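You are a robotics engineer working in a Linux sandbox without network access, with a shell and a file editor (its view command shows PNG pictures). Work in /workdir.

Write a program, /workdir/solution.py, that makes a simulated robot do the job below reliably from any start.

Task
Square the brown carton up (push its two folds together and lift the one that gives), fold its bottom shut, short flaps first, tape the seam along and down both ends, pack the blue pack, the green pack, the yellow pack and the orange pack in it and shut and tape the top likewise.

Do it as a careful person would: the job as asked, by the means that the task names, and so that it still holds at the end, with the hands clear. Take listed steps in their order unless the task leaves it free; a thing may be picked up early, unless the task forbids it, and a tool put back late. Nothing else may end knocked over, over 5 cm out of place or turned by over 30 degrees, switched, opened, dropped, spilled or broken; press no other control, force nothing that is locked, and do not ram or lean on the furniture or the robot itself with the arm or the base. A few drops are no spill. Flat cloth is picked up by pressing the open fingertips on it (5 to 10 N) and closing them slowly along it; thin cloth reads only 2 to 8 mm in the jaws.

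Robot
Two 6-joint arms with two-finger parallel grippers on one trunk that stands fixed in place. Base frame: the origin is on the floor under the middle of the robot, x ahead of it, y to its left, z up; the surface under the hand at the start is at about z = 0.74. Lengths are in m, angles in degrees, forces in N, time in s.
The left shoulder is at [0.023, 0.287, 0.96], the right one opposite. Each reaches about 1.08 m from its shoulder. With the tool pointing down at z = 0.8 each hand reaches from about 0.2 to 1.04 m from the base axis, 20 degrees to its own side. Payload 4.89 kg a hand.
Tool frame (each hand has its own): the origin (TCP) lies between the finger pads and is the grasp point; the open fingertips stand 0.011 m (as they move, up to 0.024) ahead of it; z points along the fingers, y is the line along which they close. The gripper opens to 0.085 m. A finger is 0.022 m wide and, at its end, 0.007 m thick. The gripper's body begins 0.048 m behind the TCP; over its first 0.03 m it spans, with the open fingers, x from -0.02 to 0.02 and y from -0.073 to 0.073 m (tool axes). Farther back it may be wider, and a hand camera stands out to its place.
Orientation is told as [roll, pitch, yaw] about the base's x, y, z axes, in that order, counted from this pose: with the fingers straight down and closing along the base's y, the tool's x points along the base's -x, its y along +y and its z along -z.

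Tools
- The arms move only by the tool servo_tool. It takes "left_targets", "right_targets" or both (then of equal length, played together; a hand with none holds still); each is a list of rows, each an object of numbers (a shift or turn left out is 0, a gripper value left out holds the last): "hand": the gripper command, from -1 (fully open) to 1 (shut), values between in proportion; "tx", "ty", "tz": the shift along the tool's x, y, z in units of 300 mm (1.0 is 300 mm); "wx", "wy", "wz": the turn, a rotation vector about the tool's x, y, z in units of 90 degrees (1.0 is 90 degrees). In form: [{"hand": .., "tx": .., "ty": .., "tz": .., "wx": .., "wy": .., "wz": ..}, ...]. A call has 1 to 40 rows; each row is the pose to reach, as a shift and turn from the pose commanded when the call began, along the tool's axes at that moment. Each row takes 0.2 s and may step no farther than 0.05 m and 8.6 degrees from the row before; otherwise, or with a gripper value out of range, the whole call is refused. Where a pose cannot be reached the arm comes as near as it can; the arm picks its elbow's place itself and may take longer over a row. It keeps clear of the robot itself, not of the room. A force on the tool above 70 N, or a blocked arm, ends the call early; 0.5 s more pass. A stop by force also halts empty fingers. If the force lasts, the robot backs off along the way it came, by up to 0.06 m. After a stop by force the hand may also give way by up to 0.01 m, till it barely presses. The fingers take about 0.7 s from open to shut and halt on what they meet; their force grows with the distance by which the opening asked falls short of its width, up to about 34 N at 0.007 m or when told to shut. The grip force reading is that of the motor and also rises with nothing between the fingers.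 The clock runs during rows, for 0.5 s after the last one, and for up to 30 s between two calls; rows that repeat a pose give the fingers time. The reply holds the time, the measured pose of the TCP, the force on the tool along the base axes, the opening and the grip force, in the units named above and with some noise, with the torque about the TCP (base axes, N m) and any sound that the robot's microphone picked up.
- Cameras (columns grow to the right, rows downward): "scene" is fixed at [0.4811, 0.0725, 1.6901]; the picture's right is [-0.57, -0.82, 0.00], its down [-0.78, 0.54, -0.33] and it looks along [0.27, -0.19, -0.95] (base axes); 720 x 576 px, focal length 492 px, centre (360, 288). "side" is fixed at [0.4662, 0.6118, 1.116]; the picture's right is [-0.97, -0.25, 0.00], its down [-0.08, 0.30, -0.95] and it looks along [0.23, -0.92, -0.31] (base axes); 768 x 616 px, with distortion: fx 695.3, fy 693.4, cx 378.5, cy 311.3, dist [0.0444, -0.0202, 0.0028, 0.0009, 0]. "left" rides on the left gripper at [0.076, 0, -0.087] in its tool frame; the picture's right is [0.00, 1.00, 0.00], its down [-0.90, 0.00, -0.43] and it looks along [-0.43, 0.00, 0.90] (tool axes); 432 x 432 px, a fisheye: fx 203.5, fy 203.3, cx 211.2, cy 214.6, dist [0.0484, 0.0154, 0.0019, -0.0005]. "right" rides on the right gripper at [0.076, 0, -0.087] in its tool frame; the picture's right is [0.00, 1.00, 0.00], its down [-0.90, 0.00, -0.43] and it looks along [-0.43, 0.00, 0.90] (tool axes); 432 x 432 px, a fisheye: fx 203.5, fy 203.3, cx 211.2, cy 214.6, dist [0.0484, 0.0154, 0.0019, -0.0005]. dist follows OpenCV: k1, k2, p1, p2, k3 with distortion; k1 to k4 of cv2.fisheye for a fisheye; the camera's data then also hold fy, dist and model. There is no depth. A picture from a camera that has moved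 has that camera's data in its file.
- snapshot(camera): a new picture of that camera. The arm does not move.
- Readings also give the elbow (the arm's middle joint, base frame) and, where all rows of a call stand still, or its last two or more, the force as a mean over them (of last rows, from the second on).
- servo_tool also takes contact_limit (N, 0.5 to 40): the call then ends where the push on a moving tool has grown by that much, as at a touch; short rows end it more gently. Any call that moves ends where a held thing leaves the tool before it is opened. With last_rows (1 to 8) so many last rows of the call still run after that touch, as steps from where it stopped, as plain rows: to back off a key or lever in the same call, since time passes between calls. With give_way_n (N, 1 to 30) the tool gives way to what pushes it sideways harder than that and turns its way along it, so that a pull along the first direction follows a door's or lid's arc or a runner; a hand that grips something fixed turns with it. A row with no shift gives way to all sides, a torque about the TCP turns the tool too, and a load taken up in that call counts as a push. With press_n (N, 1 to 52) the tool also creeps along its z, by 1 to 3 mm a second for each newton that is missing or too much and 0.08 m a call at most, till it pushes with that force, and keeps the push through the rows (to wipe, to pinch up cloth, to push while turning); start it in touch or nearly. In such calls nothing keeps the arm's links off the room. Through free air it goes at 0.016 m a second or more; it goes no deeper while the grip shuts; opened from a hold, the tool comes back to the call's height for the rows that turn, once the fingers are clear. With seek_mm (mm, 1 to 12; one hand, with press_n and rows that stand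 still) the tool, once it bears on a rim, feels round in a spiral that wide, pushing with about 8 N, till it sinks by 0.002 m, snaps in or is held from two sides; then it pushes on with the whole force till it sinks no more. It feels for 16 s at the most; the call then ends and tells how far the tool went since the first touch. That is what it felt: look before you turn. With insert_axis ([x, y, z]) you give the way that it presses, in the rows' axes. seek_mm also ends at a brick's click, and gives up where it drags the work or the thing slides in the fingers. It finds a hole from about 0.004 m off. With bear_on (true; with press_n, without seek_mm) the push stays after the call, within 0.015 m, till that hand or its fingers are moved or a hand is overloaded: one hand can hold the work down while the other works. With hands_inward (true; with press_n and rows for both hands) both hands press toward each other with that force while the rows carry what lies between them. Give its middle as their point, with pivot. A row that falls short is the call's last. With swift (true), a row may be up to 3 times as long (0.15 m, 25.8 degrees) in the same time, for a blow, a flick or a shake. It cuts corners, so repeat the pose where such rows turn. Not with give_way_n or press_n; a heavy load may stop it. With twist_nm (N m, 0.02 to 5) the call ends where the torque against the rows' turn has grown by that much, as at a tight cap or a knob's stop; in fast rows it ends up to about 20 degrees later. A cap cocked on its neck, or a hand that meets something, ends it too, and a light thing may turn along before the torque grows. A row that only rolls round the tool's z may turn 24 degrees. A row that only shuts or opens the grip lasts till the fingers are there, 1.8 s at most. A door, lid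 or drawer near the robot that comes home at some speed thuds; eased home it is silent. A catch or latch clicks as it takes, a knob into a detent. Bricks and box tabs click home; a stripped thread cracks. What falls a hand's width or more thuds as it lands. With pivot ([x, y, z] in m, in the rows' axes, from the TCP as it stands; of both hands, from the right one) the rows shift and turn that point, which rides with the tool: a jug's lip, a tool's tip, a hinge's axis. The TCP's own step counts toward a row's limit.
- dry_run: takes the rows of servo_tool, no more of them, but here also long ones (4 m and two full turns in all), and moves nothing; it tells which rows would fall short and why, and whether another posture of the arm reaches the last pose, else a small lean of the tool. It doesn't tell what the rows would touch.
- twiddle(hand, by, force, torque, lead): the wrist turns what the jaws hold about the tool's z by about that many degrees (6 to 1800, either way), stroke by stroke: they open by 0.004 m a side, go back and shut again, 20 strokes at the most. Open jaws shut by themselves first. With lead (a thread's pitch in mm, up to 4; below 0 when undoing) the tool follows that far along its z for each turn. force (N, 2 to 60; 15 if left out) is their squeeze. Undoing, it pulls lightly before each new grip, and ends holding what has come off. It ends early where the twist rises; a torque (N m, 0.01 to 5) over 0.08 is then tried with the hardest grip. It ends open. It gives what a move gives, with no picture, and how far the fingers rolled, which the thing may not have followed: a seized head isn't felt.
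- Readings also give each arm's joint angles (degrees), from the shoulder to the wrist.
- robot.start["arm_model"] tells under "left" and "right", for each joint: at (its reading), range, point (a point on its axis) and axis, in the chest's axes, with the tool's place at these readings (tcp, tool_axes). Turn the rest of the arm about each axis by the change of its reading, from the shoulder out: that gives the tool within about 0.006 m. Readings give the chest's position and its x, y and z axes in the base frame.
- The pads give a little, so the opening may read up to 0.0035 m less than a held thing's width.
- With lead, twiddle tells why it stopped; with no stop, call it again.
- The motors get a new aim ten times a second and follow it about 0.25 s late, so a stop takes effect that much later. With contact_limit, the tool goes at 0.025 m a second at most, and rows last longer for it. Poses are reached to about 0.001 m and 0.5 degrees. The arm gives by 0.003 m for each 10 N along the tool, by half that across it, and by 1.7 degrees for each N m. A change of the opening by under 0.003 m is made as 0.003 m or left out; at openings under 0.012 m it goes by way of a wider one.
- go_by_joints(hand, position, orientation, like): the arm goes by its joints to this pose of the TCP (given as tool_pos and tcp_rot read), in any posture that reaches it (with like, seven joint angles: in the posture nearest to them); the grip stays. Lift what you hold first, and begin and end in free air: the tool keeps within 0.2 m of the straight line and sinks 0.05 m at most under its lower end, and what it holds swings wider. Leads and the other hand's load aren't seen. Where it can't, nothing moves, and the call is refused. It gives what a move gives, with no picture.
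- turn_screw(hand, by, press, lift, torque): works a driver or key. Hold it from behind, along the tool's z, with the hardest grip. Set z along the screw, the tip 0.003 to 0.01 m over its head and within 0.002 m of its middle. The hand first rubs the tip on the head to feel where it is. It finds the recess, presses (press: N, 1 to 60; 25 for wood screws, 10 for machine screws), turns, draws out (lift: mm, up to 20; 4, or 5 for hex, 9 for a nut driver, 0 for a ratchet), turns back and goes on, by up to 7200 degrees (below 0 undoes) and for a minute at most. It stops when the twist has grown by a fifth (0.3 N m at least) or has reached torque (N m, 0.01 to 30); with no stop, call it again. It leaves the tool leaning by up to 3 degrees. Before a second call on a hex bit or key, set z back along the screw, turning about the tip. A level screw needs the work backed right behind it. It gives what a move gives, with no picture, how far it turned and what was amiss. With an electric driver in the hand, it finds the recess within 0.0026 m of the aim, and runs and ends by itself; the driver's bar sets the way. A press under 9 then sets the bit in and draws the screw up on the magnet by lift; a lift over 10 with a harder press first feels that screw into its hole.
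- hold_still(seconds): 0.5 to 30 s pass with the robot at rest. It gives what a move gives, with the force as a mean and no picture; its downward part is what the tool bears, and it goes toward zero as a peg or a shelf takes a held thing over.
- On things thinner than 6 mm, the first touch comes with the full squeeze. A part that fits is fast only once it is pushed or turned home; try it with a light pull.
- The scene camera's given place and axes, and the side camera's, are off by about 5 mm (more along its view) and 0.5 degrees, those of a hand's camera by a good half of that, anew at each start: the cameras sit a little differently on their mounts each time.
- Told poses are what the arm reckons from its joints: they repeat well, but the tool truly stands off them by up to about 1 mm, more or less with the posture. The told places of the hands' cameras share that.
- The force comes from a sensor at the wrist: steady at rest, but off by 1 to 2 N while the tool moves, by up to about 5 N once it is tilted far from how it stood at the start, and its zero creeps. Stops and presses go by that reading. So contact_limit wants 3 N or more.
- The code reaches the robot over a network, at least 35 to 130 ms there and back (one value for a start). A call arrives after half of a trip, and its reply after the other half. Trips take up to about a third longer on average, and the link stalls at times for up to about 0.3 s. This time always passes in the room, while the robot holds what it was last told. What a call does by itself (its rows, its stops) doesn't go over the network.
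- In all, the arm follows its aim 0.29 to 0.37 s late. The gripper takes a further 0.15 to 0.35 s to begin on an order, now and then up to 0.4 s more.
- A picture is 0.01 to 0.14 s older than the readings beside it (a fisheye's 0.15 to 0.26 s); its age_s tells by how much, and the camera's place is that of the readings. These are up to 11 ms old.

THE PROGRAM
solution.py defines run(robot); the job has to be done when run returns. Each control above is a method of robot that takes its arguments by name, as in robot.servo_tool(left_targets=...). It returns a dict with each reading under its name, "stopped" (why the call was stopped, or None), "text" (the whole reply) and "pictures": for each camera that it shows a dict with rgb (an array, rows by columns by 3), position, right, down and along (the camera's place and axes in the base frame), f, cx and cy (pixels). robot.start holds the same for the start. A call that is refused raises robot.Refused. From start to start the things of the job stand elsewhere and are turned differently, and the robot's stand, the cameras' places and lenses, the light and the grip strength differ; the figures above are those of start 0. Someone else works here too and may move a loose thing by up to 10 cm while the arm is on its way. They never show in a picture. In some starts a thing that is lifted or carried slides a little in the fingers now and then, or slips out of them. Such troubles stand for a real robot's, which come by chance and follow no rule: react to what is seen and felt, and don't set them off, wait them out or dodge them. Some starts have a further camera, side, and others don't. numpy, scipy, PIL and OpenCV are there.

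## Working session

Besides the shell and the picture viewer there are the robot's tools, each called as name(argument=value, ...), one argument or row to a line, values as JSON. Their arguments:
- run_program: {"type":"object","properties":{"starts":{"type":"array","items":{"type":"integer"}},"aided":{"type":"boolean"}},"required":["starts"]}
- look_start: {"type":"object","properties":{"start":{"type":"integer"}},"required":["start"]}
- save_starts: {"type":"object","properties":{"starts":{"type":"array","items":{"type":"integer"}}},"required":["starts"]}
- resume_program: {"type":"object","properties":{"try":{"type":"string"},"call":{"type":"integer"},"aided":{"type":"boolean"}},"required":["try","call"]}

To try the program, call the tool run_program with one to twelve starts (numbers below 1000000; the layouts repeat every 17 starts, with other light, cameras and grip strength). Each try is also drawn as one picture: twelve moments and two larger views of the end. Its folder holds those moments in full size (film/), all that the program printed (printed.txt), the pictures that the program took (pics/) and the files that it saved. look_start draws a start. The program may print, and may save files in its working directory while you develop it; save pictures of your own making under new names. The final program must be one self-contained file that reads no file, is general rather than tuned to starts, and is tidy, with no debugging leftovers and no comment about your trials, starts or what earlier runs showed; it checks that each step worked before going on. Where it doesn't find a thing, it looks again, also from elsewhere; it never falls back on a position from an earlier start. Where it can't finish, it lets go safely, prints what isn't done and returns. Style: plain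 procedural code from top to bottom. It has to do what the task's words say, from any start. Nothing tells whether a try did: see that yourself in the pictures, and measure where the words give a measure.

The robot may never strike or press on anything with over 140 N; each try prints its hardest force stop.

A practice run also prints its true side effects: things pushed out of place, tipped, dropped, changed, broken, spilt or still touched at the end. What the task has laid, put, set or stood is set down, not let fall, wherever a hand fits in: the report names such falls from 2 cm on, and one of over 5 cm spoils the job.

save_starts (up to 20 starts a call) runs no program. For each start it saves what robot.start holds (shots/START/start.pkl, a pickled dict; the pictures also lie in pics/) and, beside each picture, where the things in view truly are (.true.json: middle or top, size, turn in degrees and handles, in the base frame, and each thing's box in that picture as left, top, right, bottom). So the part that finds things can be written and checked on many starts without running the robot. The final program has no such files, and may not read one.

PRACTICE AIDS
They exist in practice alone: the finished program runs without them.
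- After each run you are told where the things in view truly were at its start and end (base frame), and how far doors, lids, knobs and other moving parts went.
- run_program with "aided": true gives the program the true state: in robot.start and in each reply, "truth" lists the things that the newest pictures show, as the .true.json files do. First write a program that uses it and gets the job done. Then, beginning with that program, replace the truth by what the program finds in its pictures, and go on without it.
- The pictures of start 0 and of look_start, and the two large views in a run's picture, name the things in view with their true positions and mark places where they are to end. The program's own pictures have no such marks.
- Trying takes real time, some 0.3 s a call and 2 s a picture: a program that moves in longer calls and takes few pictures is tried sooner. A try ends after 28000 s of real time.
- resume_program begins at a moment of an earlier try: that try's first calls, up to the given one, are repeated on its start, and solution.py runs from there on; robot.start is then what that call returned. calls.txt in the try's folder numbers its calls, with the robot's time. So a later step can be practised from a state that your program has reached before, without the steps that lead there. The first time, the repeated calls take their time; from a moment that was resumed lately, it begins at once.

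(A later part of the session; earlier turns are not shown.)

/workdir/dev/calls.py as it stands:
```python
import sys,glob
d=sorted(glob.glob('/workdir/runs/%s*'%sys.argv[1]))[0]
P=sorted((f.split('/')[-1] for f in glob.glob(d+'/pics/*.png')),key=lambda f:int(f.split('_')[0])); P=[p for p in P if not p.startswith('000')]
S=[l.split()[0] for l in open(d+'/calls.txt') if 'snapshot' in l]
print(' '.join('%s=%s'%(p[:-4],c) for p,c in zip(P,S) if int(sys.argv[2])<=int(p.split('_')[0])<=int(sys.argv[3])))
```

run_program(
  starts=[208,209,210,211,212,213,214,215,216,217,218,222],
)

```text
start 208: the program ran to its end; ended at 1141 s after 517 calls; force stops 0; side effects: none; picture: runs/107_start208/film.png
truly, at the start (base frame, m): blue pack middle [0.705, 0.086, 0.757], turned -6.0 degrees; brown carton inside top [0.812, -0.112, 0.818], turned -84.0 degrees; green pack middle [0.814, 0.116, 0.755], turned -61.0 degrees; yellow pack middle [0.924, 0.195, 0.753], turned -68.0 degrees; orange pack middle [0.722, 0.224, 0.754], turned -47.0 degrees; brown carton back bottom flap middle [0.783, -0.266, 0.751], turned to 0.0 degrees (shut 90.0, open 0.0); brown carton front bottom flap middle [0.768, -0.117, 0.742], turned to 0.0 degrees (shut 90.0, open 0.0); brown carton left bottom flap middle [0.769, -0.087, 0.748], turned to 0.0 degrees (shut 90.0, open 0.0); brown carton right bottom flap middle [0.79, -0.296, 0.744], turned to -0.0 degrees (shut 90.0, open 0.0)
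truly, at the end (base frame, m): brown carton middle [0.818, -0.078, 0.79], turned -43.0 degrees; blue pack middle [0.728, -0.101, 0.764], turned -43.0 degrees; brown carton inside top [0.765, -0.134, 0.748], turned -43.0 degrees; green pack middle [0.803, -0.171, 0.762], turned -43.0 degrees; yellow pack middle [0.803, -0.171, 0.79], turned -43.0 degrees; orange pack middle [0.728, -0.103, 0.795], turned 137.0 degrees
truly, parts that move: brown carton back bottom flap turns from 90 (shut) to 0 (open) degrees: 0 at the start, 0 to 90.5 on the way, 90 at the end; brown carton front bottom flap turns from 90 (shut) to 0 (open) degrees: 0 at the start, 0 to 90.3 on the way, 90 at the end; brown carton left bottom flap turns from 90 (shut) to 0 (open) degrees: 0 at the start, 0 to 93.3 on the way, 89.7 at the end; brown carton right bottom flap turns from 90 (shut) to 0 (open) degrees: -0 at the start, -0 to 93.4 on the way, 89.7 at the end; brown carton back wall turns from 90 (shut) to 0 (open) degrees: 178 at the start, 45 to 178 on the way, 91.3 at the end; brown carton right wall turns from 90 (shut) to 0 (open) degrees: 2 at the start, 2 to 135 on the way, 88.7 at the end; brown carton back top flap turns from 90 (shut) to 0 (open) degrees: 0 at the start, -0.8 to 90.3 on the way, 90 at the end; brown carton right top flap turns from 90 (shut) to 0 (open) degrees: -0 at the start, -0 to 92.9 on the way, 89.9 at the end
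Trying to pack the green pack: the green pack is not between the fingers.
The carton is packed, shut and taped.

start 209: the program ran to its end; ended at 995 s after 469 calls; force stops 0; side effects: none; picture: runs/107_start209/film.png
truly, at the start (base frame, m): brown carton middle [0.726, -0.178, 0.742], turned -70.0 degrees; blue pack middle [0.934, 0.125, 0.757], turned -163.0 degrees; brown carton inside top [0.686, -0.192, 0.818], turned -70.0 degrees; green pack middle [0.799, 0.041, 0.755], turned -58.0 degrees; yellow pack middle [0.83, 0.149, 0.753], turned 53.0 degrees; orange pack middle [0.681, 0.13, 0.754], turned -102.0 degrees; brown carton front bottom flap middle [0.645, -0.208, 0.742], turned to 0.0 degrees (shut 90.0, open 0.0); brown carton left bottom flap middle [0.638, -0.178, 0.748], turned to 0.0 degrees (shut 90.0, open 0.0); brown carton back bottom flap middle [0.697, -0.348, 0.751], turned to 0.0 degrees (shut 90.0, open 0.0); brown carton right bottom flap middle [0.711, -0.375, 0.744], turned to -0.0 degrees (shut 90.0, open 0.0); brown carton left wall middle [0.715, -0.149, 0.748], turned to 2.0 degrees (shut 90.0, open 0.0); brown carton back wall middle [0.778, -0.318, 0.751], turned to 178.0 degrees (shut 90.0, open 0.0); brown carton right wall middle [0.788, -0.347, 0.744], turned to 2.0 degrees (shut 90.0, open 0.0); brown carton left top flap middle [0.793, -0.121, 0.748], turned to 0.0 degrees (shut 90.0, open 0.0); brown carton front top flap middle [0.807, -0.148, 0.742], turned to 0.0 degrees (shut 90.0, open 0.0); brown carton back top flap middle [0.859, -0.288, 0.751], turned to 0.0 degrees (shut 90.0, open 0.0)
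truly, at the end (base frame, m): brown carton middle [0.769, -0.06, 0.79], turned -46.0 degrees; blue pack middle [0.68, -0.081, 0.764], turned -45.0 degrees; brown carton inside top [0.714, -0.113, 0.748], turned -46.0 degrees; green pack middle [0.75, -0.151, 0.762], turned -45.0 degrees; yellow pack middle [0.746, -0.148, 0.79], turned -45.0 degrees; orange pack middle [0.679, -0.08, 0.795], turned 135.0 degrees
truly, parts that move: brown carton front bottom flap turns from 90 (shut) to 0 (open) degrees: 0 at the start, 0 to 90.3 on the way, 90 at the end; brown carton left bottom flap turns from 90 (shut) to 0 (open) degrees: 0 at the start, 0 to 93.1 on the way, 89.7 at the end; brown carton back bottom flap turns from 90 (shut) to 0 (open) degrees: 0 at the start, 0 to 90.4 on the way, 90 at the end; brown carton right bottom flap turns from 90 (shut) to 0 (open) degrees: -0 at the start, -0 to 94.3 on the way, 89.7 at the end; brown carton left wall turns from 90 (shut) to 0 (open) degrees: 2 at the start, 2 to 135 on the way, 88.3 at the end; brown carton back wall turns from 90 (shut) to 0 (open) degrees: 178 at the start, 45 to 178 on the way, 91.7 at the end; brown carton right wall turns from 90 (shut) to 0 (open) degrees: 2 at the start, 2 to 135 on the way, 88.3 at the end; brown carton left top flap turns from 90 (shut) to 0 (open) degrees: 0 at the start, 0 to 91.7 on the way, 89.9 at the end
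Picking the tape gun up: the tape gun has slipped out of the fingers.
The carton is packed, shut and taped.

start 210: the program ran to its end; ended at 975 s after 467 calls; force stops 0; side effects: none; picture: runs/107_start210/film.png
truly, at the start (base frame, m): blue pack middle [0.857, -0.03, 0.757], turned 163.0 degrees; brown carton inside top [0.806, -0.21, 0.818], turned -132.0 degrees; green pack middle [0.805, 0.066, 0.755], turned 44.0 degrees; yellow pack middle [0.918, 0.086, 0.753], turned 163.0 degrees; orange pack middle [0.661, 0.107, 0.754], turned 87.0 degrees; brown carton right bottom flap middle [0.655, -0.315, 0.744], turned to -0.0 degrees (shut 90.0, open 0.0); brown carton back bottom flap middle [0.672, -0.291, 0.751], turned to 0.0 degrees (shut 90.0, open 0.0); brown carton right wall middle [0.715, -0.371, 0.744], turned to 2.0 degrees (shut 90.0, open 0.0); brown carton back wall middle [0.736, -0.349, 0.751], turned to 178.0 degrees (shut 90.0, open 0.0); brown carton right top flap middle [0.776, -0.427, 0.744], turned to -0.0 degrees (shut 90.0, open 0.0); brown carton back top flap middle [0.799, -0.407, 0.751], turned to 0.0 degrees (shut 90.0, open 0.0); brown carton front bottom flap middle [0.773, -0.18, 0.742], turned to 0.0 degrees (shut 90.0, open 0.0); brown carton left bottom flap middle [0.796, -0.16, 0.748], turned to 0.0 degrees (shut 90.0, open 0.0); brown carton left wall middle [0.857, -0.216, 0.748], turned to 2.0 degrees (shut 90.0, open 0.0); brown carton front top flap middle [0.901, -0.296, 0.742], turned to 0.0 degrees (shut 90.0, open 0.0); brown carton left top flap middle [0.918, -0.272, 0.748], turned to 0.0 degrees (shut 90.0, open 0.0)
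truly, at the end (base frame, m): brown carton middle [0.768, -0.082, 0.79], turned -46.0 degrees; blue pack middle [0.681, -0.094, 0.764], turned -51.0 degrees; brown carton inside top [0.713, -0.135, 0.748], turned -46.0 degrees; green pack middle [0.746, -0.17, 0.762], turned -51.0 degrees; yellow pack middle [0.745, -0.167, 0.79], turned 129.0 degrees; orange pack middle [0.682, -0.096, 0.795], turned -51.0 degrees
truly, parts that move: brown carton right bottom flap turns from 90 (shut) to 0 (open) degrees: -0 at the start, -0 to 93.6 on the way, 89.7 at the end; brown carton back bottom flap turns from 90 (shut) to 0 (open) degrees: 0 at the start, 0 to 90.4 on the way, 90 at the end; brown carton right wall turns from 90 (shut) to 0 (open) degrees: 2 at the start, 2 to 135 on the way, 88.8 at the end; brown carton back wall turns from 90 (shut) to 0 (open) degrees: 178 at the start, 45 to 178 on the way, 91.2 at the end; brown carton right top flap turns from 90 (shut) to 0 (open) degrees: -0 at the start, -0 to 93.3 on the way, 89.9 at the end; brown carton back top flap turns from 90 (shut) to 0 (open) degrees: 0 at the start, -0.5 to 90.3 on the way, 90 at the end; brown carton front bottom flap turns from 90 (shut) to 0 (open) degrees: 0 at the start, 0 to 90.3 on the way, 90 at the end; brown carton left bottom flap turns from 90 (shut) to 0 (open) degrees: 0 at the start, 0 to 93.3 on the way, 89.7 at the end
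Trying to pack the green pack: the fingers have come down on the green pack.
Trying to pack the orange pack: the orange pack has slipped out of the fingers.
The carton is packed, shut and taped.

start 211: the program ran to its end; ended at 1351 s after 564 calls; force stops 0; side effects: none; picture: runs/107_start211/film.png
truly, at the start (base frame, m): blue pack middle [0.805, 0.122, 0.757], turned 61.0 degrees; brown carton inside top [0.836, -0.193, 0.818], turned -74.0 degrees; green pack middle [0.864, 0.014, 0.755], turned 45.0 degrees; yellow pack middle [0.916, 0.112, 0.753], turned -76.0 degrees; orange pack middle [1.002, 0.0, 0.754], turned -66.0 degrees; brown carton front bottom flap middle [0.793, -0.205, 0.742], turned to 0.0 degrees (shut 90.0, open 0.0); brown carton left bottom flap middle [0.789, -0.175, 0.748], turned to 0.0 degrees (shut 90.0, open 0.0); brown carton back bottom flap middle [0.834, -0.349, 0.751], turned to 0.0 degrees (shut 90.0, open 0.0); brown carton right bottom flap middle [0.846, -0.377, 0.744], turned to -0.0 degrees (shut 90.0, open 0.0); brown carton left wall middle [0.868, -0.153, 0.748], turned to 2.0 degrees (shut 90.0, open 0.0); brown carton back wall middle [0.917, -0.326, 0.751], turned to 178.0 degrees (shut 90.0, open 0.0); brown carton right wall middle [0.926, -0.355, 0.744], turned to 2.0 degrees (shut 90.0, open 0.0)
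truly, at the end (base frame, m): brown carton middle [0.868, -0.125, 0.79], turned -47.0 degrees; blue pack middle [0.779, -0.143, 0.764], turned 135.0 degrees; brown carton inside top [0.812, -0.177, 0.748], turned -47.0 degrees; green pack middle [0.849, -0.215, 0.762], turned 134.0 degrees; yellow pack middle [0.848, -0.216, 0.79], turned -46.0 degrees; orange pack middle [0.778, -0.142, 0.795], turned 135.0 degrees
truly, parts that move: brown carton front bottom flap turns from 90 (shut) to 0 (open) degrees: 0 at the start, 0 to 90.3 on the way, 90 at the end; brown carton left bottom flap turns from 90 (shut) to 0 (open) degrees: 0 at the start, 0 to 94.2 on the way, 89.7 at the end; brown carton back bottom flap turns from 90 (shut) to 0 (open) degrees: 0 at the start, 0 to 90.4 on the way, 90 at the end; brown carton right bottom flap turns from 90 (shut) to 0 (open) degrees: -0 at the start, -0 to 95.7 on the way, 89.7 at the end; brown carton left wall turns from 90 (shut) to 0 (open) degrees: 2 at the start, 2 to 135 on the way, 87.6 at the end; brown carton back wall turns from 90 (shut) to 0 (open) degrees: 178 at the start, 45 to 178 on the way, 92.4 at the end; brown carton right wall turns from 90 (shut) to 0 (open) degrees: 2 at the start, 2 to 135 on the way, 87.6 at the end; brown carton back top flap turns from 90 (shut) to 0 (open) degrees: 0 at the start, -0.6 to 90.3 on the way, 90.1 at the end
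Trying to pack the green pack: the green pack is not between the fingers.
The carton is packed, shut and taped.

start 212: the program ran to its end; ended at 921 s after 431 calls; force stops 0; side effects: none; picture: runs/107_start212/film.png
truly, at the start (base frame, m): brown carton middle [0.712, -0.146, 0.742], turned -68.0 degrees; blue pack middle [0.622, 0.172, 0.757], turned -162.0 degrees; brown carton inside top [0.673, -0.161, 0.818], turned -68.0 degrees; green pack middle [0.869, 0.078, 0.755], turned -129.0 degrees; yellow pack middle [0.765, 0.087, 0.753], turned -147.0 degrees; orange pack middle [0.78, 0.195, 0.754], turned -38.0 degrees; brown carton front bottom flap middle [0.632, -0.178, 0.742], turned to 0.0 degrees (shut 90.0, open 0.0); brown carton left bottom flap middle [0.624, -0.149, 0.748], turned to 0.0 degrees (shut 90.0, open 0.0); brown carton back bottom flap middle [0.688, -0.317, 0.751], turned to 0.0 degrees (shut 90.0, open 0.0); brown carton right bottom flap middle [0.703, -0.343, 0.744], turned to -0.0 degrees (shut 90.0, open 0.0); brown carton left wall middle [0.7, -0.118, 0.748], turned to 2.0 degrees (shut 90.0, open 0.0); brown carton back wall middle [0.768, -0.284, 0.751], turned to 178.0 degrees (shut 90.0, open 0.0); brown carton right wall middle [0.78, -0.312, 0.744], turned to 2.0 degrees (shut 90.0, open 0.0); brown carton left top flap middle [0.777, -0.087, 0.748], turned to 0.0 degrees (shut 90.0, open 0.0); brown carton front top flap middle [0.792, -0.113, 0.742], turned to 0.0 degrees (shut 90.0, open 0.0); brown carton back top flap middle [0.848, -0.252, 0.751], turned to 0.0 degrees (shut 90.0, open 0.0)
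truly, at the end (base frame, m): brown carton middle [0.765, -0.048, 0.79], turned -46.0 degrees; blue pack middle [0.677, -0.065, 0.764], turned -47.0 degrees; brown carton inside top [0.71, -0.101, 0.748], turned -46.0 degrees; green pack middle [0.75, -0.14, 0.762], turned 134.0 degrees; yellow pack middle [0.747, -0.139, 0.79], turned -47.0 degrees; orange pack middle [0.677, -0.065, 0.795], turned 133.0 degrees
truly, parts that move: brown carton front bottom flap turns from 90 (shut) to 0 (open) degrees: 0 at the start, 0 to 90.3 on the way, 90 at the end; brown carton left bottom flap turns from 90 (shut) to 0 (open) degrees: 0 at the start, 0 to 93.6 on the way, 89.7 at the end; brown carton back bottom flap turns from 90 (shut) to 0 (open) degrees: 0 at the start, 0 to 90.6 on the way, 90 at the end; brown carton right bottom flap turns from 90 (shut) to 0 (open) degrees: -0 at the start, -0 to 94.2 on the way, 89.7 at the end; brown carton left wall turns from 90 (shut) to 0 (open) degrees: 2 at the start, 2 to 135 on the way, 89.4 at the end; brown carton back wall turns from 90 (shut) to 0 (open) degrees: 178 at the start, 45 to 178 on the way, 90.6 at the end; brown carton right wall turns from 90 (shut) to 0 (open) degrees: 2 at the start, 2 to 135 on the way, 89.4 at the end; brown carton left top flap turns from 90 (shut) to 0 (open) degrees: 0 at the start, 0 to 92.6 on the way, 89.9 at the end
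The carton is packed, shut and taped.

start 213: the program ran to its end; ended at 1026 s after 480 calls; force stops 0; side effects: none; picture: runs/107_start213/film.png
truly, at the start (base frame, m): brown carton middle [0.647, -0.168, 0.742], turned -80.0 degrees; blue pack middle [0.625, 0.077, 0.757], turned 120.0 degrees; brown carton inside top [0.605, -0.176, 0.818], turned -80.0 degrees; green pack middle [0.582, 0.184, 0.755], turned 174.0 degrees; yellow pack middle [0.744, 0.021, 0.753], turned 37.0 degrees; orange pack middle [0.813, 0.204, 0.754], turned 68.0 degrees; brown carton back bottom flap middle [0.587, -0.331, 0.751], turned to 0.0 degrees (shut 90.0, open 0.0); brown carton right bottom flap middle [0.596, -0.36, 0.744], turned to -0.0 degrees (shut 90.0, open 0.0); brown carton back wall middle [0.672, -0.316, 0.751], turned to 178.0 degrees (shut 90.0, open 0.0); brown carton right wall middle [0.678, -0.346, 0.744], turned to 2.0 degrees (shut 90.0, open 0.0); brown carton front bottom flap middle [0.561, -0.183, 0.742], turned to 0.0 degrees (shut 90.0, open 0.0); brown carton left bottom flap middle [0.56, -0.153, 0.748], turned to 0.0 degrees (shut 90.0, open 0.0); brown carton back top flap middle [0.757, -0.301, 0.751], turned to 0.0 degrees (shut 90.0, open 0.0); red tape gun middle [0.703, -0.503, 0.769], turned 27.0 degrees; brown carton left wall middle [0.641, -0.139, 0.748], turned to 2.0 degrees (shut 90.0, open 0.0); brown carton front top flap middle [0.732, -0.153, 0.742], turned to 0.0 degrees (shut 90.0, open 0.0)
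truly, at the end (base frame, m): brown carton middle [0.765, -0.131, 0.79], turned -46.0 degrees; blue pack middle [0.676, -0.15, 0.764], turned 134.0 degrees; brown carton inside top [0.71, -0.184, 0.748], turned -46.0 degrees; green pack middle [0.744, -0.222, 0.762], turned 134.0 degrees; yellow pack middle [0.745, -0.222, 0.79], turned 134.0 degrees; orange pack middle [0.679, -0.152, 0.795], turned -46.0 degrees
truly, parts that move: brown carton back bottom flap turns from 90 (shut) to 0 (open) degrees: 0 at the start, 0 to 90.5 on the way, 90 at the end; brown carton right bottom flap turns from 90 (shut) to 0 (open) degrees: -0 at the start, -0 to 93.9 on the way, 89.7 at the end; brown carton back wall turns from 90 (shut) to 0 (open) degrees: 178 at the start, 45 to 178 on the way, 91.8 at the end; brown carton right wall turns from 90 (shut) to 0 (open) degrees: 2 at the start, 2 to 135 on the way, 88.2 at the end; brown carton front bottom flap turns from 90 (shut) to 0 (open) degrees: 0 at the start, 0 to 90.3 on the way, 90 at the end; brown carton left bottom flap turns from 90 (shut) to 0 (open) degrees: 0 at the start, 0 to 93.8 on the way, 89.7 at the end; brown carton back top flap turns from 90 (shut) to 0 (open) degrees: 0 at the start, -0.8 to 90.3 on the way, 90 at the end; brown carton left wall turns from 90 (shut) to 0 (open) degrees: 2 at the start, 2 to 135 on the way, 88.2 at the end
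The carton is packed, shut and taped.

start 214: the program ran to its end; ended at 1188 s after 535 calls; force stops 0; side effects: none; picture: runs/107_start214/film.png
truly, at the start (base frame, m): brown carton middle [0.827, -0.314, 0.742], turned -66.0 degrees; blue pack middle [0.8, -0.103, 0.757], turned -9.0 degrees; brown carton inside top [0.788, -0.331, 0.818], turned -66.0 degrees; green pack middle [0.933, -0.106, 0.755], turned -156.0 degrees; yellow pack middle [0.885, 0.009, 0.753], turned 160.0 degrees; orange pack middle [0.776, -0.011, 0.754], turned 52.0 degrees; brown carton left bottom flap middle [0.739, -0.32, 0.748], turned to 0.0 degrees (shut 90.0, open 0.0); brown carton front bottom flap middle [0.748, -0.349, 0.742], turned to 0.0 degrees (shut 90.0, open 0.0); brown carton left wall middle [0.814, -0.286, 0.748], turned to 2.0 degrees (shut 90.0, open 0.0); brown carton back bottom flap middle [0.808, -0.486, 0.751], turned to 0.0 degrees (shut 90.0, open 0.0); brown carton right bottom flap middle [0.824, -0.512, 0.744], turned to -0.0 degrees (shut 90.0, open 0.0); brown carton left top flap middle [0.89, -0.253, 0.748], turned to 0.0 degrees (shut 90.0, open 0.0); brown carton back wall middle [0.887, -0.451, 0.751], turned to 178.0 degrees (shut 90.0, open 0.0); brown carton front top flap middle [0.906, -0.279, 0.742], turned to 0.0 degrees (shut 90.0, open 0.0)
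truly, at the end (base frame, m): brown carton middle [0.869, -0.257, 0.79], turned -46.0 degrees; blue pack middle [0.781, -0.275, 0.764], turned 135.0 degrees; brown carton inside top [0.814, -0.31, 0.748], turned -46.0 degrees; green pack middle [0.852, -0.345, 0.762], turned 135.0 degrees; yellow pack middle [0.849, -0.342, 0.79], turned 135.0 degrees; orange pack middle [0.783, -0.276, 0.795], turned -45.0 degrees
truly, parts that move: brown carton left bottom flap turns from 90 (shut) to 0 (open) degrees: 0 at the start, 0 to 93.6 on the way, 89.7 at the end; brown carton front bottom flap turns from 90 (shut) to 0 (open) degrees: 0 at the start, 0 to 90.3 on the way, 90 at the end; brown carton left wall turns from 90 (shut) to 0 (open) degrees: 2 at the start, 2 to 135 on the way, 88.6 at the end; brown carton back bottom flap turns from 90 (shut) to 0 (open) degrees: 0 at the start, 0 to 90.5 on the way, 90 at the end; brown carton right bottom flap turns from 90 (shut) to 0 (open) degrees: -0 at the start, -0 to 96.2 on the way, 89.7 at the end; brown carton left top flap turns from 90 (shut) to 0 (open) degrees: 0 at the start, 0 to 91.8 on the way, 90 at the end; brown carton back wall turns from 90 (shut) to 0 (open) degrees: 178 at the start, 45 to 178 on the way, 91.4 at the end; brown carton front top flap turns from 90 (shut) to 0 (open) degrees: 0 at the start, -0.1 to 90.4 on the way, 90.3 at the end
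Trying to pack the blue pack: the fingers have come down on the blue pack.
Trying to put the tape gun back: the tape gun has slipped out of the fingers.
The carton is packed, shut and taped.

start 215: the program ran to its end; ended at 883 s after 421 calls; force stops 0; side effects: none; picture: runs/107_start215/film.png
truly, at the start (base frame, m): brown carton middle [0.769, -0.21, 0.742], turned -101.0 degrees; blue pack middle [0.629, -0.029, 0.757], turned -148.0 degrees; brown carton inside top [0.728, -0.202, 0.818], turned -101.0 degrees; green pack middle [0.636, 0.111, 0.755], turned -91.0 degrees; yellow pack middle [0.835, 0.087, 0.753], turned -82.0 degrees; orange pack middle [0.77, -0.042, 0.754], turned -166.0 degrees; brown carton right bottom flap middle [0.654, -0.372, 0.744], turned to -0.0 degrees (shut 90.0, open 0.0); brown carton back bottom flap middle [0.656, -0.341, 0.751], turned to 0.0 degrees (shut 90.0, open 0.0); brown carton back wall middle [0.741, -0.357, 0.751], turned to 178.0 degrees (shut 90.0, open 0.0); brown carton back top flap middle [0.826, -0.374, 0.751], turned to 0.0 degrees (shut 90.0, open 0.0); brown carton front bottom flap middle [0.684, -0.194, 0.742], turned to 0.0 degrees (shut 90.0, open 0.0); brown carton left bottom flap middle [0.694, -0.165, 0.748], turned to 0.0 degrees (shut 90.0, open 0.0); red tape gun middle [0.812, -0.602, 0.769], turned 8.0 degrees; brown carton left wall middle [0.775, -0.181, 0.748], turned to 2.0 degrees (shut 90.0, open 0.0); brown carton front top flap middle [0.854, -0.226, 0.742], turned to 0.0 degrees (shut 90.0, open 0.0); brown carton left top flap middle [0.856, -0.196, 0.748], turned to 0.0 degrees (shut 90.0, open 0.0)
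truly, at the end (base frame, m): brown carton middle [0.763, -0.184, 0.79], turned -45.0 degrees; blue pack middle [0.675, -0.202, 0.764], turned -45.0 degrees; brown carton inside top [0.708, -0.238, 0.748], turned -45.0 degrees; green pack middle [0.744, -0.274, 0.762], turned 135.0 degrees; yellow pack middle [0.745, -0.275, 0.79], turned 135.0 degrees; orange pack middle [0.675, -0.205, 0.795], turned -45.0 degrees; brown carton back top flap middle [0.685, -0.269, 0.838], turned to 90.1 degrees (shut 90.0, open 0.0); brown carton back wall middle [0.658, -0.296, 0.79], turned to 92.5 degrees (shut 90.0, open 0.0)
truly, parts that move: brown carton right bottom flap turns from 90 (shut) to 0 (open) degrees: -0 at the start, -0 to 93.8 on the way, 89.7 at the end; brown carton back bottom flap turns from 90 (shut) to 0 (open) degrees: 0 at the start, 0 to 90.4 on the way, 90 at the end; brown carton back wall turns from 90 (shut) to 0 (open) degrees: 178 at the start, 45 to 178 on the way, 92.5 at the end; brown carton back top flap turns from 90 (shut) to 0 (open) degrees: 0 at the start, -0.2 to 90.3 on the way, 90.1 at the end; brown carton front bottom flap turns from 90 (shut) to 0 (open) degrees: 0 at the start, 0 to 90.3 on the way, 90 at the end; brown carton left bottom flap turns from 90 (shut) to 0 (open) degrees: 0 at the start, 0 to 93.6 on the way, 89.7 at the end; brown carton left wall turns from 90 (shut) to 0 (open) degrees: 2 at the start, 2 to 135 on the way, 87.5 at the end; brown carton front top flap turns from 90 (shut) to 0 (open) degrees: 0 at the start, 0 to 90.4 on the way, 90.2 at the end
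The carton is packed, shut and taped.

start 216: the program ran to its end; ended at 959 s after 457 calls; force stops 0; side effects: none; picture: runs/107_start216/film.png
truly, at the start (base frame, m): brown carton middle [0.741, -0.242, 0.742], turned -88.0 degrees; blue pack middle [0.645, -0.05, 0.757], turned 126.0 degrees; brown carton inside top [0.699, -0.243, 0.818], turned -88.0 degrees; green pack middle [0.749, -0.062, 0.755], turned 92.0 degrees; yellow pack middle [0.87, -0.078, 0.753], turned -127.0 degrees; orange pack middle [0.8, 0.068, 0.754], turned -160.0 degrees; brown carton back bottom flap middle [0.66, -0.394, 0.751], turned to 0.0 degrees (shut 90.0, open 0.0); brown carton right bottom flap middle [0.664, -0.424, 0.744], turned to -0.0 degrees (shut 90.0, open 0.0); brown carton front bottom flap middle [0.654, -0.245, 0.742], turned to 0.0 degrees (shut 90.0, open 0.0); brown carton left bottom flap middle [0.657, -0.214, 0.748], turned to 0.0 degrees (shut 90.0, open 0.0); brown carton back wall middle [0.746, -0.391, 0.751], turned to 178.0 degrees (shut 90.0, open 0.0); brown carton right wall middle [0.747, -0.422, 0.744], turned to 2.0 degrees (shut 90.0, open 0.0); brown carton left wall middle [0.74, -0.212, 0.748], turned to 2.0 degrees (shut 90.0, open 0.0)
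truly, at the end (base frame, m): brown carton middle [0.764, -0.216, 0.79], turned -46.0 degrees; blue pack middle [0.673, -0.237, 0.764], turned -45.0 degrees; brown carton inside top [0.709, -0.27, 0.748], turned -46.0 degrees; green pack middle [0.742, -0.306, 0.762], turned 134.0 degrees; yellow pack middle [0.744, -0.307, 0.79], turned 135.0 degrees; orange pack middle [0.671, -0.234, 0.795], turned -45.0 degrees; brown carton back top flap middle [0.684, -0.3, 0.838], turned to 90.0 degrees (shut 90.0, open 0.0); brown carton back wall middle [0.657, -0.327, 0.79], turned to 91.9 degrees (shut 90.0, open 0.0)
truly, parts that move: brown carton back bottom flap turns from 90 (shut) to 0 (open) degrees: 0 at the start, 0 to 90.4 on the way, 90 at the end; brown carton right bottom flap turns from 90 (shut) to 0 (open) degrees: -0 at the start, -0 to 93 on the way, 89.7 at the end; brown carton front bottom flap turns from 90 (shut) to 0 (open) degrees: 0 at the start, 0 to 90.3 on the way, 90 at the end; brown carton left bottom flap turns from 90 (shut) to 0 (open) degrees: 0 at the start, 0 to 92.8 on the way, 89.7 at the end; brown carton back wall turns from 90 (shut) to 0 (open) degrees: 178 at the start, 45 to 178 on the way, 91.9 at the end; brown carton right wall turns from 90 (shut) to 0 (open) degrees: 2 at the start, 2 to 135 on the way, 88.1 at the end; brown carton left wall turns from 90 (shut) to 0 (open) degrees: 2 at the start, 2 to 135 on the way, 88.1 at the end; brown carton back top flap turns from 90 (shut) to 0 (open) degrees: 0 at the start, 0 to 90.3 on the way, 90 at the end
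Trying to pack the yellow pack: the yellow pack is not between the fingers.
Trying to pack the yellow pack: the yellow pack has slipped out of the fingers.
The carton is packed, shut and taped.

start 217: the program ran to its end; ended at 1029 s after 463 calls; force stops 0; side effects: none; picture: runs/107_start217/film.png
truly, at the start (base frame, m): brown carton middle [0.726, -0.105, 0.742], turned -90.0 degrees; blue pack middle [0.626, 0.149, 0.757], turned -49.0 degrees; brown carton inside top [0.684, -0.105, 0.818], turned -90.0 degrees; green pack middle [0.889, 0.072, 0.755], turned -158.0 degrees; yellow pack middle [0.805, 0.134, 0.753], turned 123.0 degrees; orange pack middle [0.726, 0.104, 0.754], turned 85.0 degrees; brown carton back bottom flap middle [0.64, -0.255, 0.751], turned to 0.0 degrees (shut 90.0, open 0.0); brown carton right bottom flap middle [0.644, -0.285, 0.744], turned to -0.0 degrees (shut 90.0, open 0.0); brown carton back wall middle [0.726, -0.255, 0.751], turned to 178.0 degrees (shut 90.0, open 0.0); brown carton right wall middle [0.726, -0.285, 0.744], turned to 2.0 degrees (shut 90.0, open 0.0); brown carton front bottom flap middle [0.64, -0.105, 0.742], turned to 0.0 degrees (shut 90.0, open 0.0); brown carton left bottom flap middle [0.644, -0.075, 0.748], turned to 0.0 degrees (shut 90.0, open 0.0); brown carton back top flap middle [0.812, -0.255, 0.751], turned to 0.0 degrees (shut 90.0, open 0.0); brown carton right top flap middle [0.808, -0.285, 0.744], turned to -0.0 degrees (shut 90.0, open 0.0); brown carton left wall middle [0.726, -0.075, 0.748], turned to 2.0 degrees (shut 90.0, open 0.0); red tape gun middle [0.76, -0.486, 0.769], turned 10.0 degrees
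truly, at the end (base frame, m): brown carton middle [0.764, -0.065, 0.79], turned -45.0 degrees; blue pack middle [0.676, -0.086, 0.764], turned 135.0 degrees; brown carton inside top [0.709, -0.119, 0.748], turned -45.0 degrees; green pack middle [0.744, -0.155, 0.762], turned 134.0 degrees; yellow pack middle [0.745, -0.157, 0.79], turned 135.0 degrees; orange pack middle [0.673, -0.085, 0.795], turned -45.0 degrees
truly, parts that move: brown carton back bottom flap turns from 90 (shut) to 0 (open) degrees: 0 at the start, 0 to 90.5 on the way, 90 at the end; brown carton right bottom flap turns from 90 (shut) to 0 (open) degrees: -0 at the start, -0 to 95.6 on the way, 89.7 at the end; brown carton back wall turns from 90 (shut) to 0 (open) degrees: 178 at the start, 45 to 178 on the way, 91.6 at the end; brown carton right wall turns from 90 (shut) to 0 (open) degrees: 2 at the start, 2 to 135 on the way, 88.4 at the end; brown carton front bottom flap turns from 90 (shut) to 0 (open) degrees: 0 at the start, 0 to 90.3 on the way, 90 at the end; brown carton left bottom flap turns from 90 (shut) to 0 (open) degrees: 0 at the start, 0 to 94.1 on the way, 89.7 at the end; brown carton back top flap turns from 90 (shut) to 0 (open) degrees: 0 at the start, -1 to 90.3 on the way, 90 at the end; brown carton right top flap turns from 90 (shut) to 0 (open) degrees: -0 at the start, -0 to 92.8 on the way, 89.9 at the end
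Trying to pack the blue pack: the blue pack has slipped out of the fingers.
Trying to pack the blue pack: the blue pack has slipped out of the fingers.
The carton is packed, shut and taped.

start 218: the program ran to its end; ended at 961 s after 443 calls; force stops 0; side effects: none; picture: runs/107_start218/film.png
truly, at the start (base frame, m): brown carton middle [0.733, -0.145, 0.742], turned -71.0 degrees; blue pack middle [0.748, 0.202, 0.757], turned -4.0 degrees; brown carton inside top [0.693, -0.158, 0.818], turned -71.0 degrees; green pack middle [0.728, 0.121, 0.755], turned -163.0 degrees; yellow pack middle [0.925, 0.141, 0.753], turned 13.0 degrees; orange pack middle [0.645, 0.196, 0.754], turned -100.0 degrees; brown carton back bottom flap middle [0.7, -0.315, 0.751], turned to 0.0 degrees (shut 90.0, open 0.0); brown carton front bottom flap middle [0.652, -0.173, 0.742], turned to 0.0 degrees (shut 90.0, open 0.0); brown carton right bottom flap middle [0.714, -0.342, 0.744], turned to -0.0 degrees (shut 90.0, open 0.0); brown carton left bottom flap middle [0.646, -0.143, 0.748], turned to 0.0 degrees (shut 90.0, open 0.0); brown carton back wall middle [0.782, -0.287, 0.751], turned to 178.0 degrees (shut 90.0, open 0.0); brown carton right wall middle [0.792, -0.315, 0.744], turned to 2.0 degrees (shut 90.0, open 0.0); brown carton left wall middle [0.724, -0.116, 0.748], turned to 2.0 degrees (shut 90.0, open 0.0); brown carton back top flap middle [0.863, -0.259, 0.751], turned to 0.0 degrees (shut 90.0, open 0.0); brown carton right top flap middle [0.87, -0.288, 0.744], turned to -0.0 degrees (shut 90.0, open 0.0); brown carton front top flap middle [0.815, -0.117, 0.742], turned to 0.0 degrees (shut 90.0, open 0.0)
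truly, at the end (base frame, m): brown carton middle [0.767, -0.044, 0.79], turned -45.0 degrees; blue pack middle [0.679, -0.063, 0.764], turned 130.0 degrees; brown carton inside top [0.712, -0.098, 0.748], turned -45.0 degrees; green pack middle [0.748, -0.136, 0.762], turned -49.0 degrees; yellow pack middle [0.749, -0.136, 0.79], turned -50.0 degrees; orange pack middle [0.678, -0.062, 0.795], turned 131.0 degrees
truly, parts that move: brown carton back bottom flap turns from 90 (shut) to 0 (open) degrees: 0 at the start, 0 to 90.4 on the way, 90 at the end; brown carton front bottom flap turns from 90 (shut) to 0 (open) degrees: 0 at the start, 0 to 90.3 on the way, 90 at the end; brown carton right bottom flap turns from 90 (shut) to 0 (open) degrees: -0 at the start, -0 to 94.2 on the way, 89.7 at the end; brown carton left bottom flap turns from 90 (shut) to 0 (open) degrees: 0 at the start, 0 to 93.9 on the way, 89.7 at the end; brown carton back wall turns from 90 (shut) to 0 (open) degrees: 178 at the start, 45 to 178 on the way, 91.1 at the end; brown carton right wall turns from 90 (shut) to 0 (open) degrees: 2 at the start, 2 to 135 on the way, 88.9 at the end; brown carton left wall turns from 90 (shut) to 0 (open) degrees: 2 at the start, 2 to 135 on the way, 88.9 at the end; brown carton back top flap turns from 90 (shut) to 0 (open) degrees: 0 at the start, -1 to 90.3 on the way, 90.1 at the end
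Trying to pack the blue pack: the fingers have come down on the blue pack.
The carton is packed, shut and taped.

start 222: the program ran to its end; ended at 917 s after 402 calls; force stops 0; side effects: none; picture: runs/107_start222/film.png
truly, at the start (base frame, m): brown carton middle [0.769, -0.147, 0.742], turned -72.0 degrees; blue pack middle [0.76, 0.042, 0.757], turned -166.0 degrees; brown carton inside top [0.729, -0.16, 0.818], turned -72.0 degrees; green pack middle [0.863, 0.034, 0.755], turned 162.0 degrees; yellow pack middle [0.898, 0.149, 0.753], turned 161.0 degrees; orange pack middle [0.761, 0.16, 0.754], turned 49.0 degrees; brown carton back bottom flap middle [0.735, -0.316, 0.751], turned to 0.0 degrees (shut 90.0, open 0.0); brown carton right bottom flap middle [0.748, -0.343, 0.744], turned to -0.0 degrees (shut 90.0, open 0.0); brown carton front bottom flap middle [0.687, -0.174, 0.742], turned to 0.0 degrees (shut 90.0, open 0.0); brown carton left bottom flap middle [0.681, -0.144, 0.748], turned to 0.0 degrees (shut 90.0, open 0.0); brown carton back wall middle [0.816, -0.289, 0.751], turned to 178.0 degrees (shut 90.0, open 0.0); brown carton right wall middle [0.826, -0.318, 0.744], turned to 2.0 degrees (shut 90.0, open 0.0); brown carton left wall middle [0.76, -0.118, 0.748], turned to 2.0 degrees (shut 90.0, open 0.0); brown carton back top flap middle [0.898, -0.262, 0.751], turned to 0.0 degrees (shut 90.0, open 0.0); brown carton right top flap middle [0.904, -0.291, 0.744], turned to -0.0 degrees (shut 90.0, open 0.0)
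truly, at the end (base frame, m): brown carton middle [0.702, -0.211, 0.864], turned -48.0 degrees; blue pack middle [0.76, 0.042, 0.757], turned -166.0 degrees; brown carton inside top [0.758, -0.159, 0.906], turned -48.0 degrees; green pack middle [0.863, 0.034, 0.755], turned 162.0 degrees; yellow pack middle [0.898, 0.149, 0.753], turned 161.0 degrees; orange pack middle [0.761, 0.16, 0.754], turned 49.0 degrees
truly, parts that move: brown carton back bottom flap turns from 90 (shut) to 0 (open) degrees: 0 at the start, -0.1 to 90.4 on the way, 51.6 at the end; brown carton right bottom flap turns from 90 (shut) to 0 (open) degrees: -0 at the start, -0 to 94.5 on the way, 87.1 at the end; brown carton front bottom flap turns from 90 (shut) to 0 (open) degrees: 0 at the start, -0.4 to 90.3 on the way, 51.6 at the end; brown carton left bottom flap turns from 90 (shut) to 0 (open) degrees: 0 at the start, 0 to 93.9 on the way, 87.1 at the end; brown carton back wall turns from 90 (shut) to 0 (open) degrees: 178 at the start, 45 to 178 on the way, 90.1 at the end; brown carton right wall turns from 90 (shut) to 0 (open) degrees: 2 at the start, 2 to 135 on the way, 89.9 at the end; brown carton left wall turns from 90 (shut) to 0 (open) degrees: 2 at the start, 2 to 135 on the way, 89.9 at the end; brown carton back top flap turns from 90 (shut) to 0 (open) degrees: 0 at the start, -0.4 to 2.7 on the way, 1.5 at the end
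Trying to shut and tape its bottom: the tape gun has slipped out of the fingers.
Trying to shut and tape its bottom: a pose is out of reach.
Trying to shut and tape its bottom: a pose is out of reach.
Trying to shut and tape its bottom: a pose is out of reach.
Trying to shut and tape its bottom: a pose is out of reach.
Trying to shut and tape its bottom: a pose is out of reach.
Trying to put the tape gun back: a pose is out of reach.
Trying to put the tape gun back: a pose is out of reach.
Trying to put the tape gun back: a pose is out of reach.
Trying to put the tape gun back: a pose is out of reach.
Trying to put the tape gun back: a pose is out of reach.
Trying to put the tape gun back: a pose is out of reach.
Not done: shut and tape its bottom; lay it on its side; stand it upright; set it ready for packing; pack the blue pack; pack the green pack; pack the yellow pack; pack the orange pack; shut and tape its top; put the tape gun back.
```

```bash
cd /workdir; ls runs/107_start222/pics | grep png | tr '\n' ' '; echo; python3 dev/calls.py 107_start222 100 260; sed -n '100,150p' runs/107_start222/calls.txt | cut -c1-150; ls runs/107_start222/film
```

```text
000_left.png 000_right.png 000_scene.png 000_side.png 008_right.png 011_right.png 013_right.png 016_right.png 020_left.png 022_left.png 027_right.png 044_right.png 063_right.png 076_right.png 077_right.png 088_right.png 127_right.png 130_right.png 137_right.png 140_right.png 142_right.png 149_right.png 176_right.png 178_right.png 180_right.png 193_right.png 220_right.png 222_right.png 224_right.png 238_right.png 268_right.png 270_right.png 272_right.png 284_right.png 313_right.png 315_right.png 317_right.png 329_right.png 339_right.png 368_right.png 370_right.png 372_right.png 384_right.png 386_right.png 396_right.png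 398_right.png 408_right.png 410_right.png 419_right.png 421_right.png 431_right.png 433_right.png 443_right.png 445_right.png 
127_right=102 130_right=104 137_right=110 140_right=113 142_right=115 149_right=121 176_right=145 178_right=147 180_right=149 193_right=160 220_right=185 222_right=187 224_right=189 238_right=201
100 230.1 s servo_tool
101 233.0 s servo_tool
102 233.1 s snapshot
103 237.5 s servo_tool
104 237.5 s snapshot
105 240.5 s servo_tool
106 243.7 s servo_tool
107 245.6 s servo_tool
108 248.8 s servo_tool
109 250.8 s servo_tool
110 250.8 s snapshot
111 252.6 s servo_tool
112 254.9 s servo_tool
113 255.0 s snapshot
114 260.7 s servo_tool
115 260.8 s snapshot
116 263.1 s servo_tool
117 264.4 s servo_tool
118 266.2 s servo_tool
119 272.1 s servo_tool
120 275.9 s servo_tool
121 276.0 s snapshot
122 278.1 s servo_tool
123 283.2 s servo_tool
124 284.4 s servo_tool
125 289.7 s servo_tool
126 290.7 s servo_tool
127 291.6 s servo_tool
128 292.6 s servo_tool
129 293.8 s servo_tool
130 295.9 s servo_tool
131 301.5 s servo_tool
132 302.5 s servo_tool
133 303.4 s servo_tool
134 304.4 s servo_tool
135 306.2 s servo_tool
136 307.9 s servo_tool
137 310.4 s servo_tool
138 313.0 s servo_tool
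139 313.9 s servo_tool
140 314.9 s servo_tool
141 316.6 s servo_tool
142 317.6 s servo_tool
143 318.6 s servo_tool
144 321.1 s servo_tool
145 321.2 s snapshot
146 323.9 s servo_tool
147 324.0 s snapshot
148 325.8 s servo_tool
149 325.9 s snapshot
150 328.3 s servo_tool
00_0s.png
01_30s.png
02_76s.png
03_107s.png
04_168s.png
05_210s.png
06_302s.png
07_378s.png
08_520s.png
09_643s.png
10_840s.png
11_917s.png
```

View /workdir/runs/107_start222/film.png

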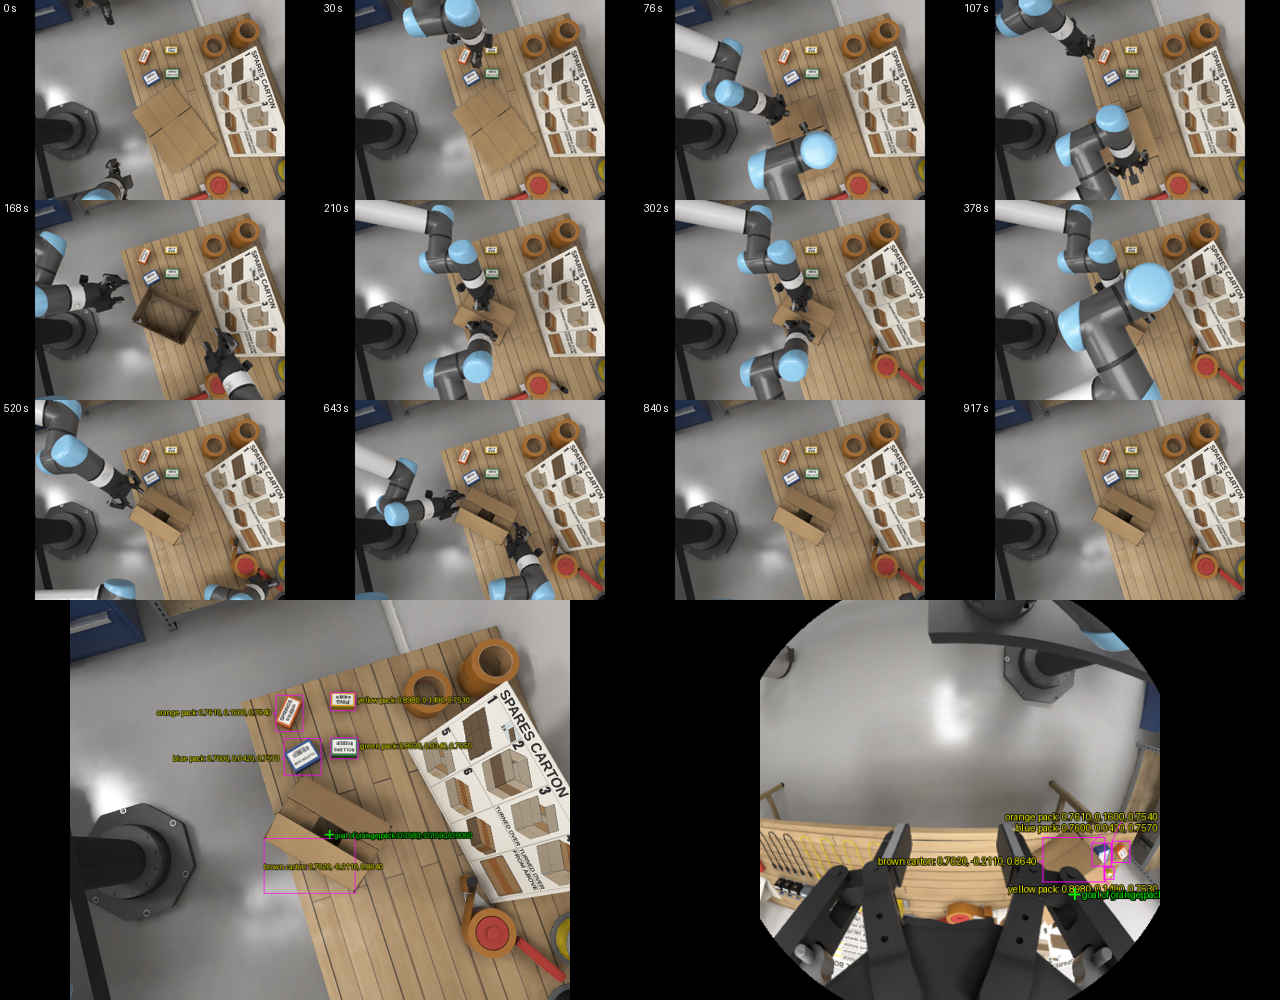

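```bash
cd /workdir && P=runs/107_start222/pics; python3 dev/show.py /tmp/b.png 1 4 $P/130_right.png $P/137_right.png $P/140_right.png $P/142_right.png $P/176_right.png $P/178_right.png $P/180_right.png $P/386_right.png; cat dev/k3.py | head -30; cat dev/x10.py dev/x11.py dev/res2.py dev/last.sh; cat dev/bv.sh
```

```text
"""offline packing plan over layouts, with random displacement of packs"""
exec(open('/workdir/dev/k2.py').read())
import json,collections
EDGE=[.544,.638,.56,.61,.64,.592,.602,.70,.556,.51,.70,.55,.55,.552,.58,.596,.608]
def truth(s): return pickle.load(open('/workdir/dev/layouts.pkl','rb'))[s]
def setup(s):
    class R: start=pickle.load(open('/workdir/shots/%d/start.pkl'%s,'rb'))
    link['robot']=R; T=truth(s); g=T.get('red tape gun',{'centre':[EDGE[s]+.2,-.58],'yaw':0})
    world.update(edge=EDGE[s],gun=level_pose(*g['centre'][:2],g['yaw'],GUN_HEIGHT),packed={},state='upright',
                 packs={n:(level_pose(*T[n+' pack']['centre'][:2],T[n+' pack']['yaw'],PACKS[n][2]/2),PACKS[n]) for n in PACKS if n+' pack' in T})
    world['left']=max(p[0][1,3] for p in world['packs'].values())+.02
    world['carton']=standing_place('upright',-45); return T
if __name__=='__main__':
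  rng=np.random.default_rng(int(sys.argv[2]) if len(sys.argv)>2 else 0); C=collections.Counter()
  for rep in range(int(sys.argv[1])):
   for s in range(17):
    setup(s); o=[]
    if rep:
        n=rng.choice(list(world['packs'])); f,size=world['packs'][n]; ymax=max(p[0][1,3] for p in world['packs'].values())
        for _ in range(50):
            g=shifted(f,toward(rng.uniform(0,360))*rng.uniform(.05,.1))@pose([0,0,0],turn(UP,rng.uniform(-25,25)))
            if clearance(g,np.array(size)/2,pack_balls(but=n))>0 and .04<g[0,3]-world['edge']<.42 and g[1,3]<ymax+.04 and clearance(world['carton'],OPEN_CARTON,[*g[:3,3],.04])>0: world['packs'][n]=g,size; break
    for n in list(world['packs']):
        f,size=world['packs'][n]; t=time.time(); w=direct_way(n,f,size); tag=''
        if w is None:
            w=relay_way(n,f,size)
            if w is None:
                tag='NONE(%.2f,%.2f,h%.0f)'%(f[0,3]-world['edge'],f[1,3],heading_of(f)); C['none']+=1
                for k in range(3):
                    try: sl,h,path=slide_way(n,f,size)
# DEV: lets the gun fall at the far end, then stops (or goes on to the end of the bottom strip when GO_ON)
GO_ON = False
class Done(Exception): pass
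def lay_strip(box, raw=lay_strip):
    if DEV.get("dropped"): return raw(box)
    DEV["dropped"] = True
    share = (abs(link["robot"].start["right_tool_pos"][0]) * 7919) % 1
    bear("left", 18)
    travel(right=gun_at(box, 0.16, 0.1, 0) @ gun_hold())
    roll(box, (0.16 - 0.02 * share, 0.1 - 0.094 * share, 0), step=0.02)
    held = world["held"]; world["held"] = None
    grip(right=0.034); link["robot"].hold_still(seconds=2); DEV["n"] += 1; grip(right=SHUT)
    _print("dropped at share %.2f, call %d" % (share, DEV["n"]))
    if GO_ON: raise Slip("the tape gun has slipped out of the fingers")
    withdraw("right"); snapshot("scene"); _print("stop at call", DEV["n"])
    t = DEV["truth"].get("red tape gun") or (look_at("right", place(box, [0.3, 0, -0.1]), 0.4) and DEV["truth"].get("red tape gun"))
    _print("edge %.3f" % world["edge"], "box", box[:2, 3], t and {k: t[k] for k in t if k in ("centre", "yaw", "tilt", "handles")})
    raise Done
def roll_over(before, after, raw=roll_over):
    if before == "bottom up": raise Done
    return raw(before, after)
def run(robot, raw=run):
    try: raw(robot)
    except Done: pass
# DEV: from a fallen gun: fetch it, pick it up, put it back
def see_fallen_handle(raw=see_fallen_handle):
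    r = raw(); t = DEV["truth"].get("red tape gun"); _print("handle", r, t and (t["centre"], t["yaw"], t["tilt"], t.get("handles"))); return r
def experiment():
    world["held"] = None
    try:
        take_gun(); _print("TAKEN"); return_gun(); _print("RETURNED")
    except Trouble as e: _print("FAILED", e)
"""res2.py RUN n : appends a shim that restores the world logged at snapshot n and calls experiment()"""
import sys,glob,pickle,base64
d=sorted(glob.glob("/workdir/runs/%s*"%sys.argv[1]),key=len)[0]; marks,am=pickle.load(open(d+'/marks.pkl','rb')); n=int(sys.argv[2])
w=[e for e in pickle.load(open(d+'/log.pkl','rb')) if e['n']<=n][-1]['world']; bd=list(marks.values())[-1][2]; mt=(list(marks.values())[-1]+({},))[3]; mt={h:(mt[h] if isinstance(mt.get(h),list) else [mt.get(h,[0,0,0])]*5) for h in ('left','right')}
blob=base64.b64encode(pickle.dumps((w,am,bd,mt))).decode()
open('/workdir/solution.py','a').write('''
import base64
def run(robot):
    w, am, link["board"], link["mounts"] = pickle.loads(base64.b64decode(%r)); world.update(w); DEV["n"] = %d
    robot.start.update({"arm_model": am, "chest position": [0, 0, .96], "chest axes": np.eye(3)})
    link.update(robot=robot); h_ = world["held"]; world["held"] = None; servo(left_targets=[{"tx": 0.}], right_targets=[{"tx": 0.}]); world["held"] = h_
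    for h in HANDS: link["aim"][h] = tool_pose(h)
    experiment()
'''%(blob,n))
#!/bin/bash
# last.sh [from]: compact right-hand log of the newest run + its last 8 right pictures
R=$(ls -d /workdir/runs/* | sort | tail -1); sed -e 's/| l \[[^r]*r \[/| [/' $R/moves.txt | cut -c1-190 | head -${1:-30}
python3 /workdir/dev/show.py /tmp/a.png 0.8 4 $(ls $R/pics/*_right.png | tail -8)
#!/bin/bash
# real vision + logging (works aided or not); extra files may override run
cd /workdir; cat src/[1-7]_*.py dev/aid.py dev/aid3.py "$@" > solution.py; python3 -m py_compile solution.py
```

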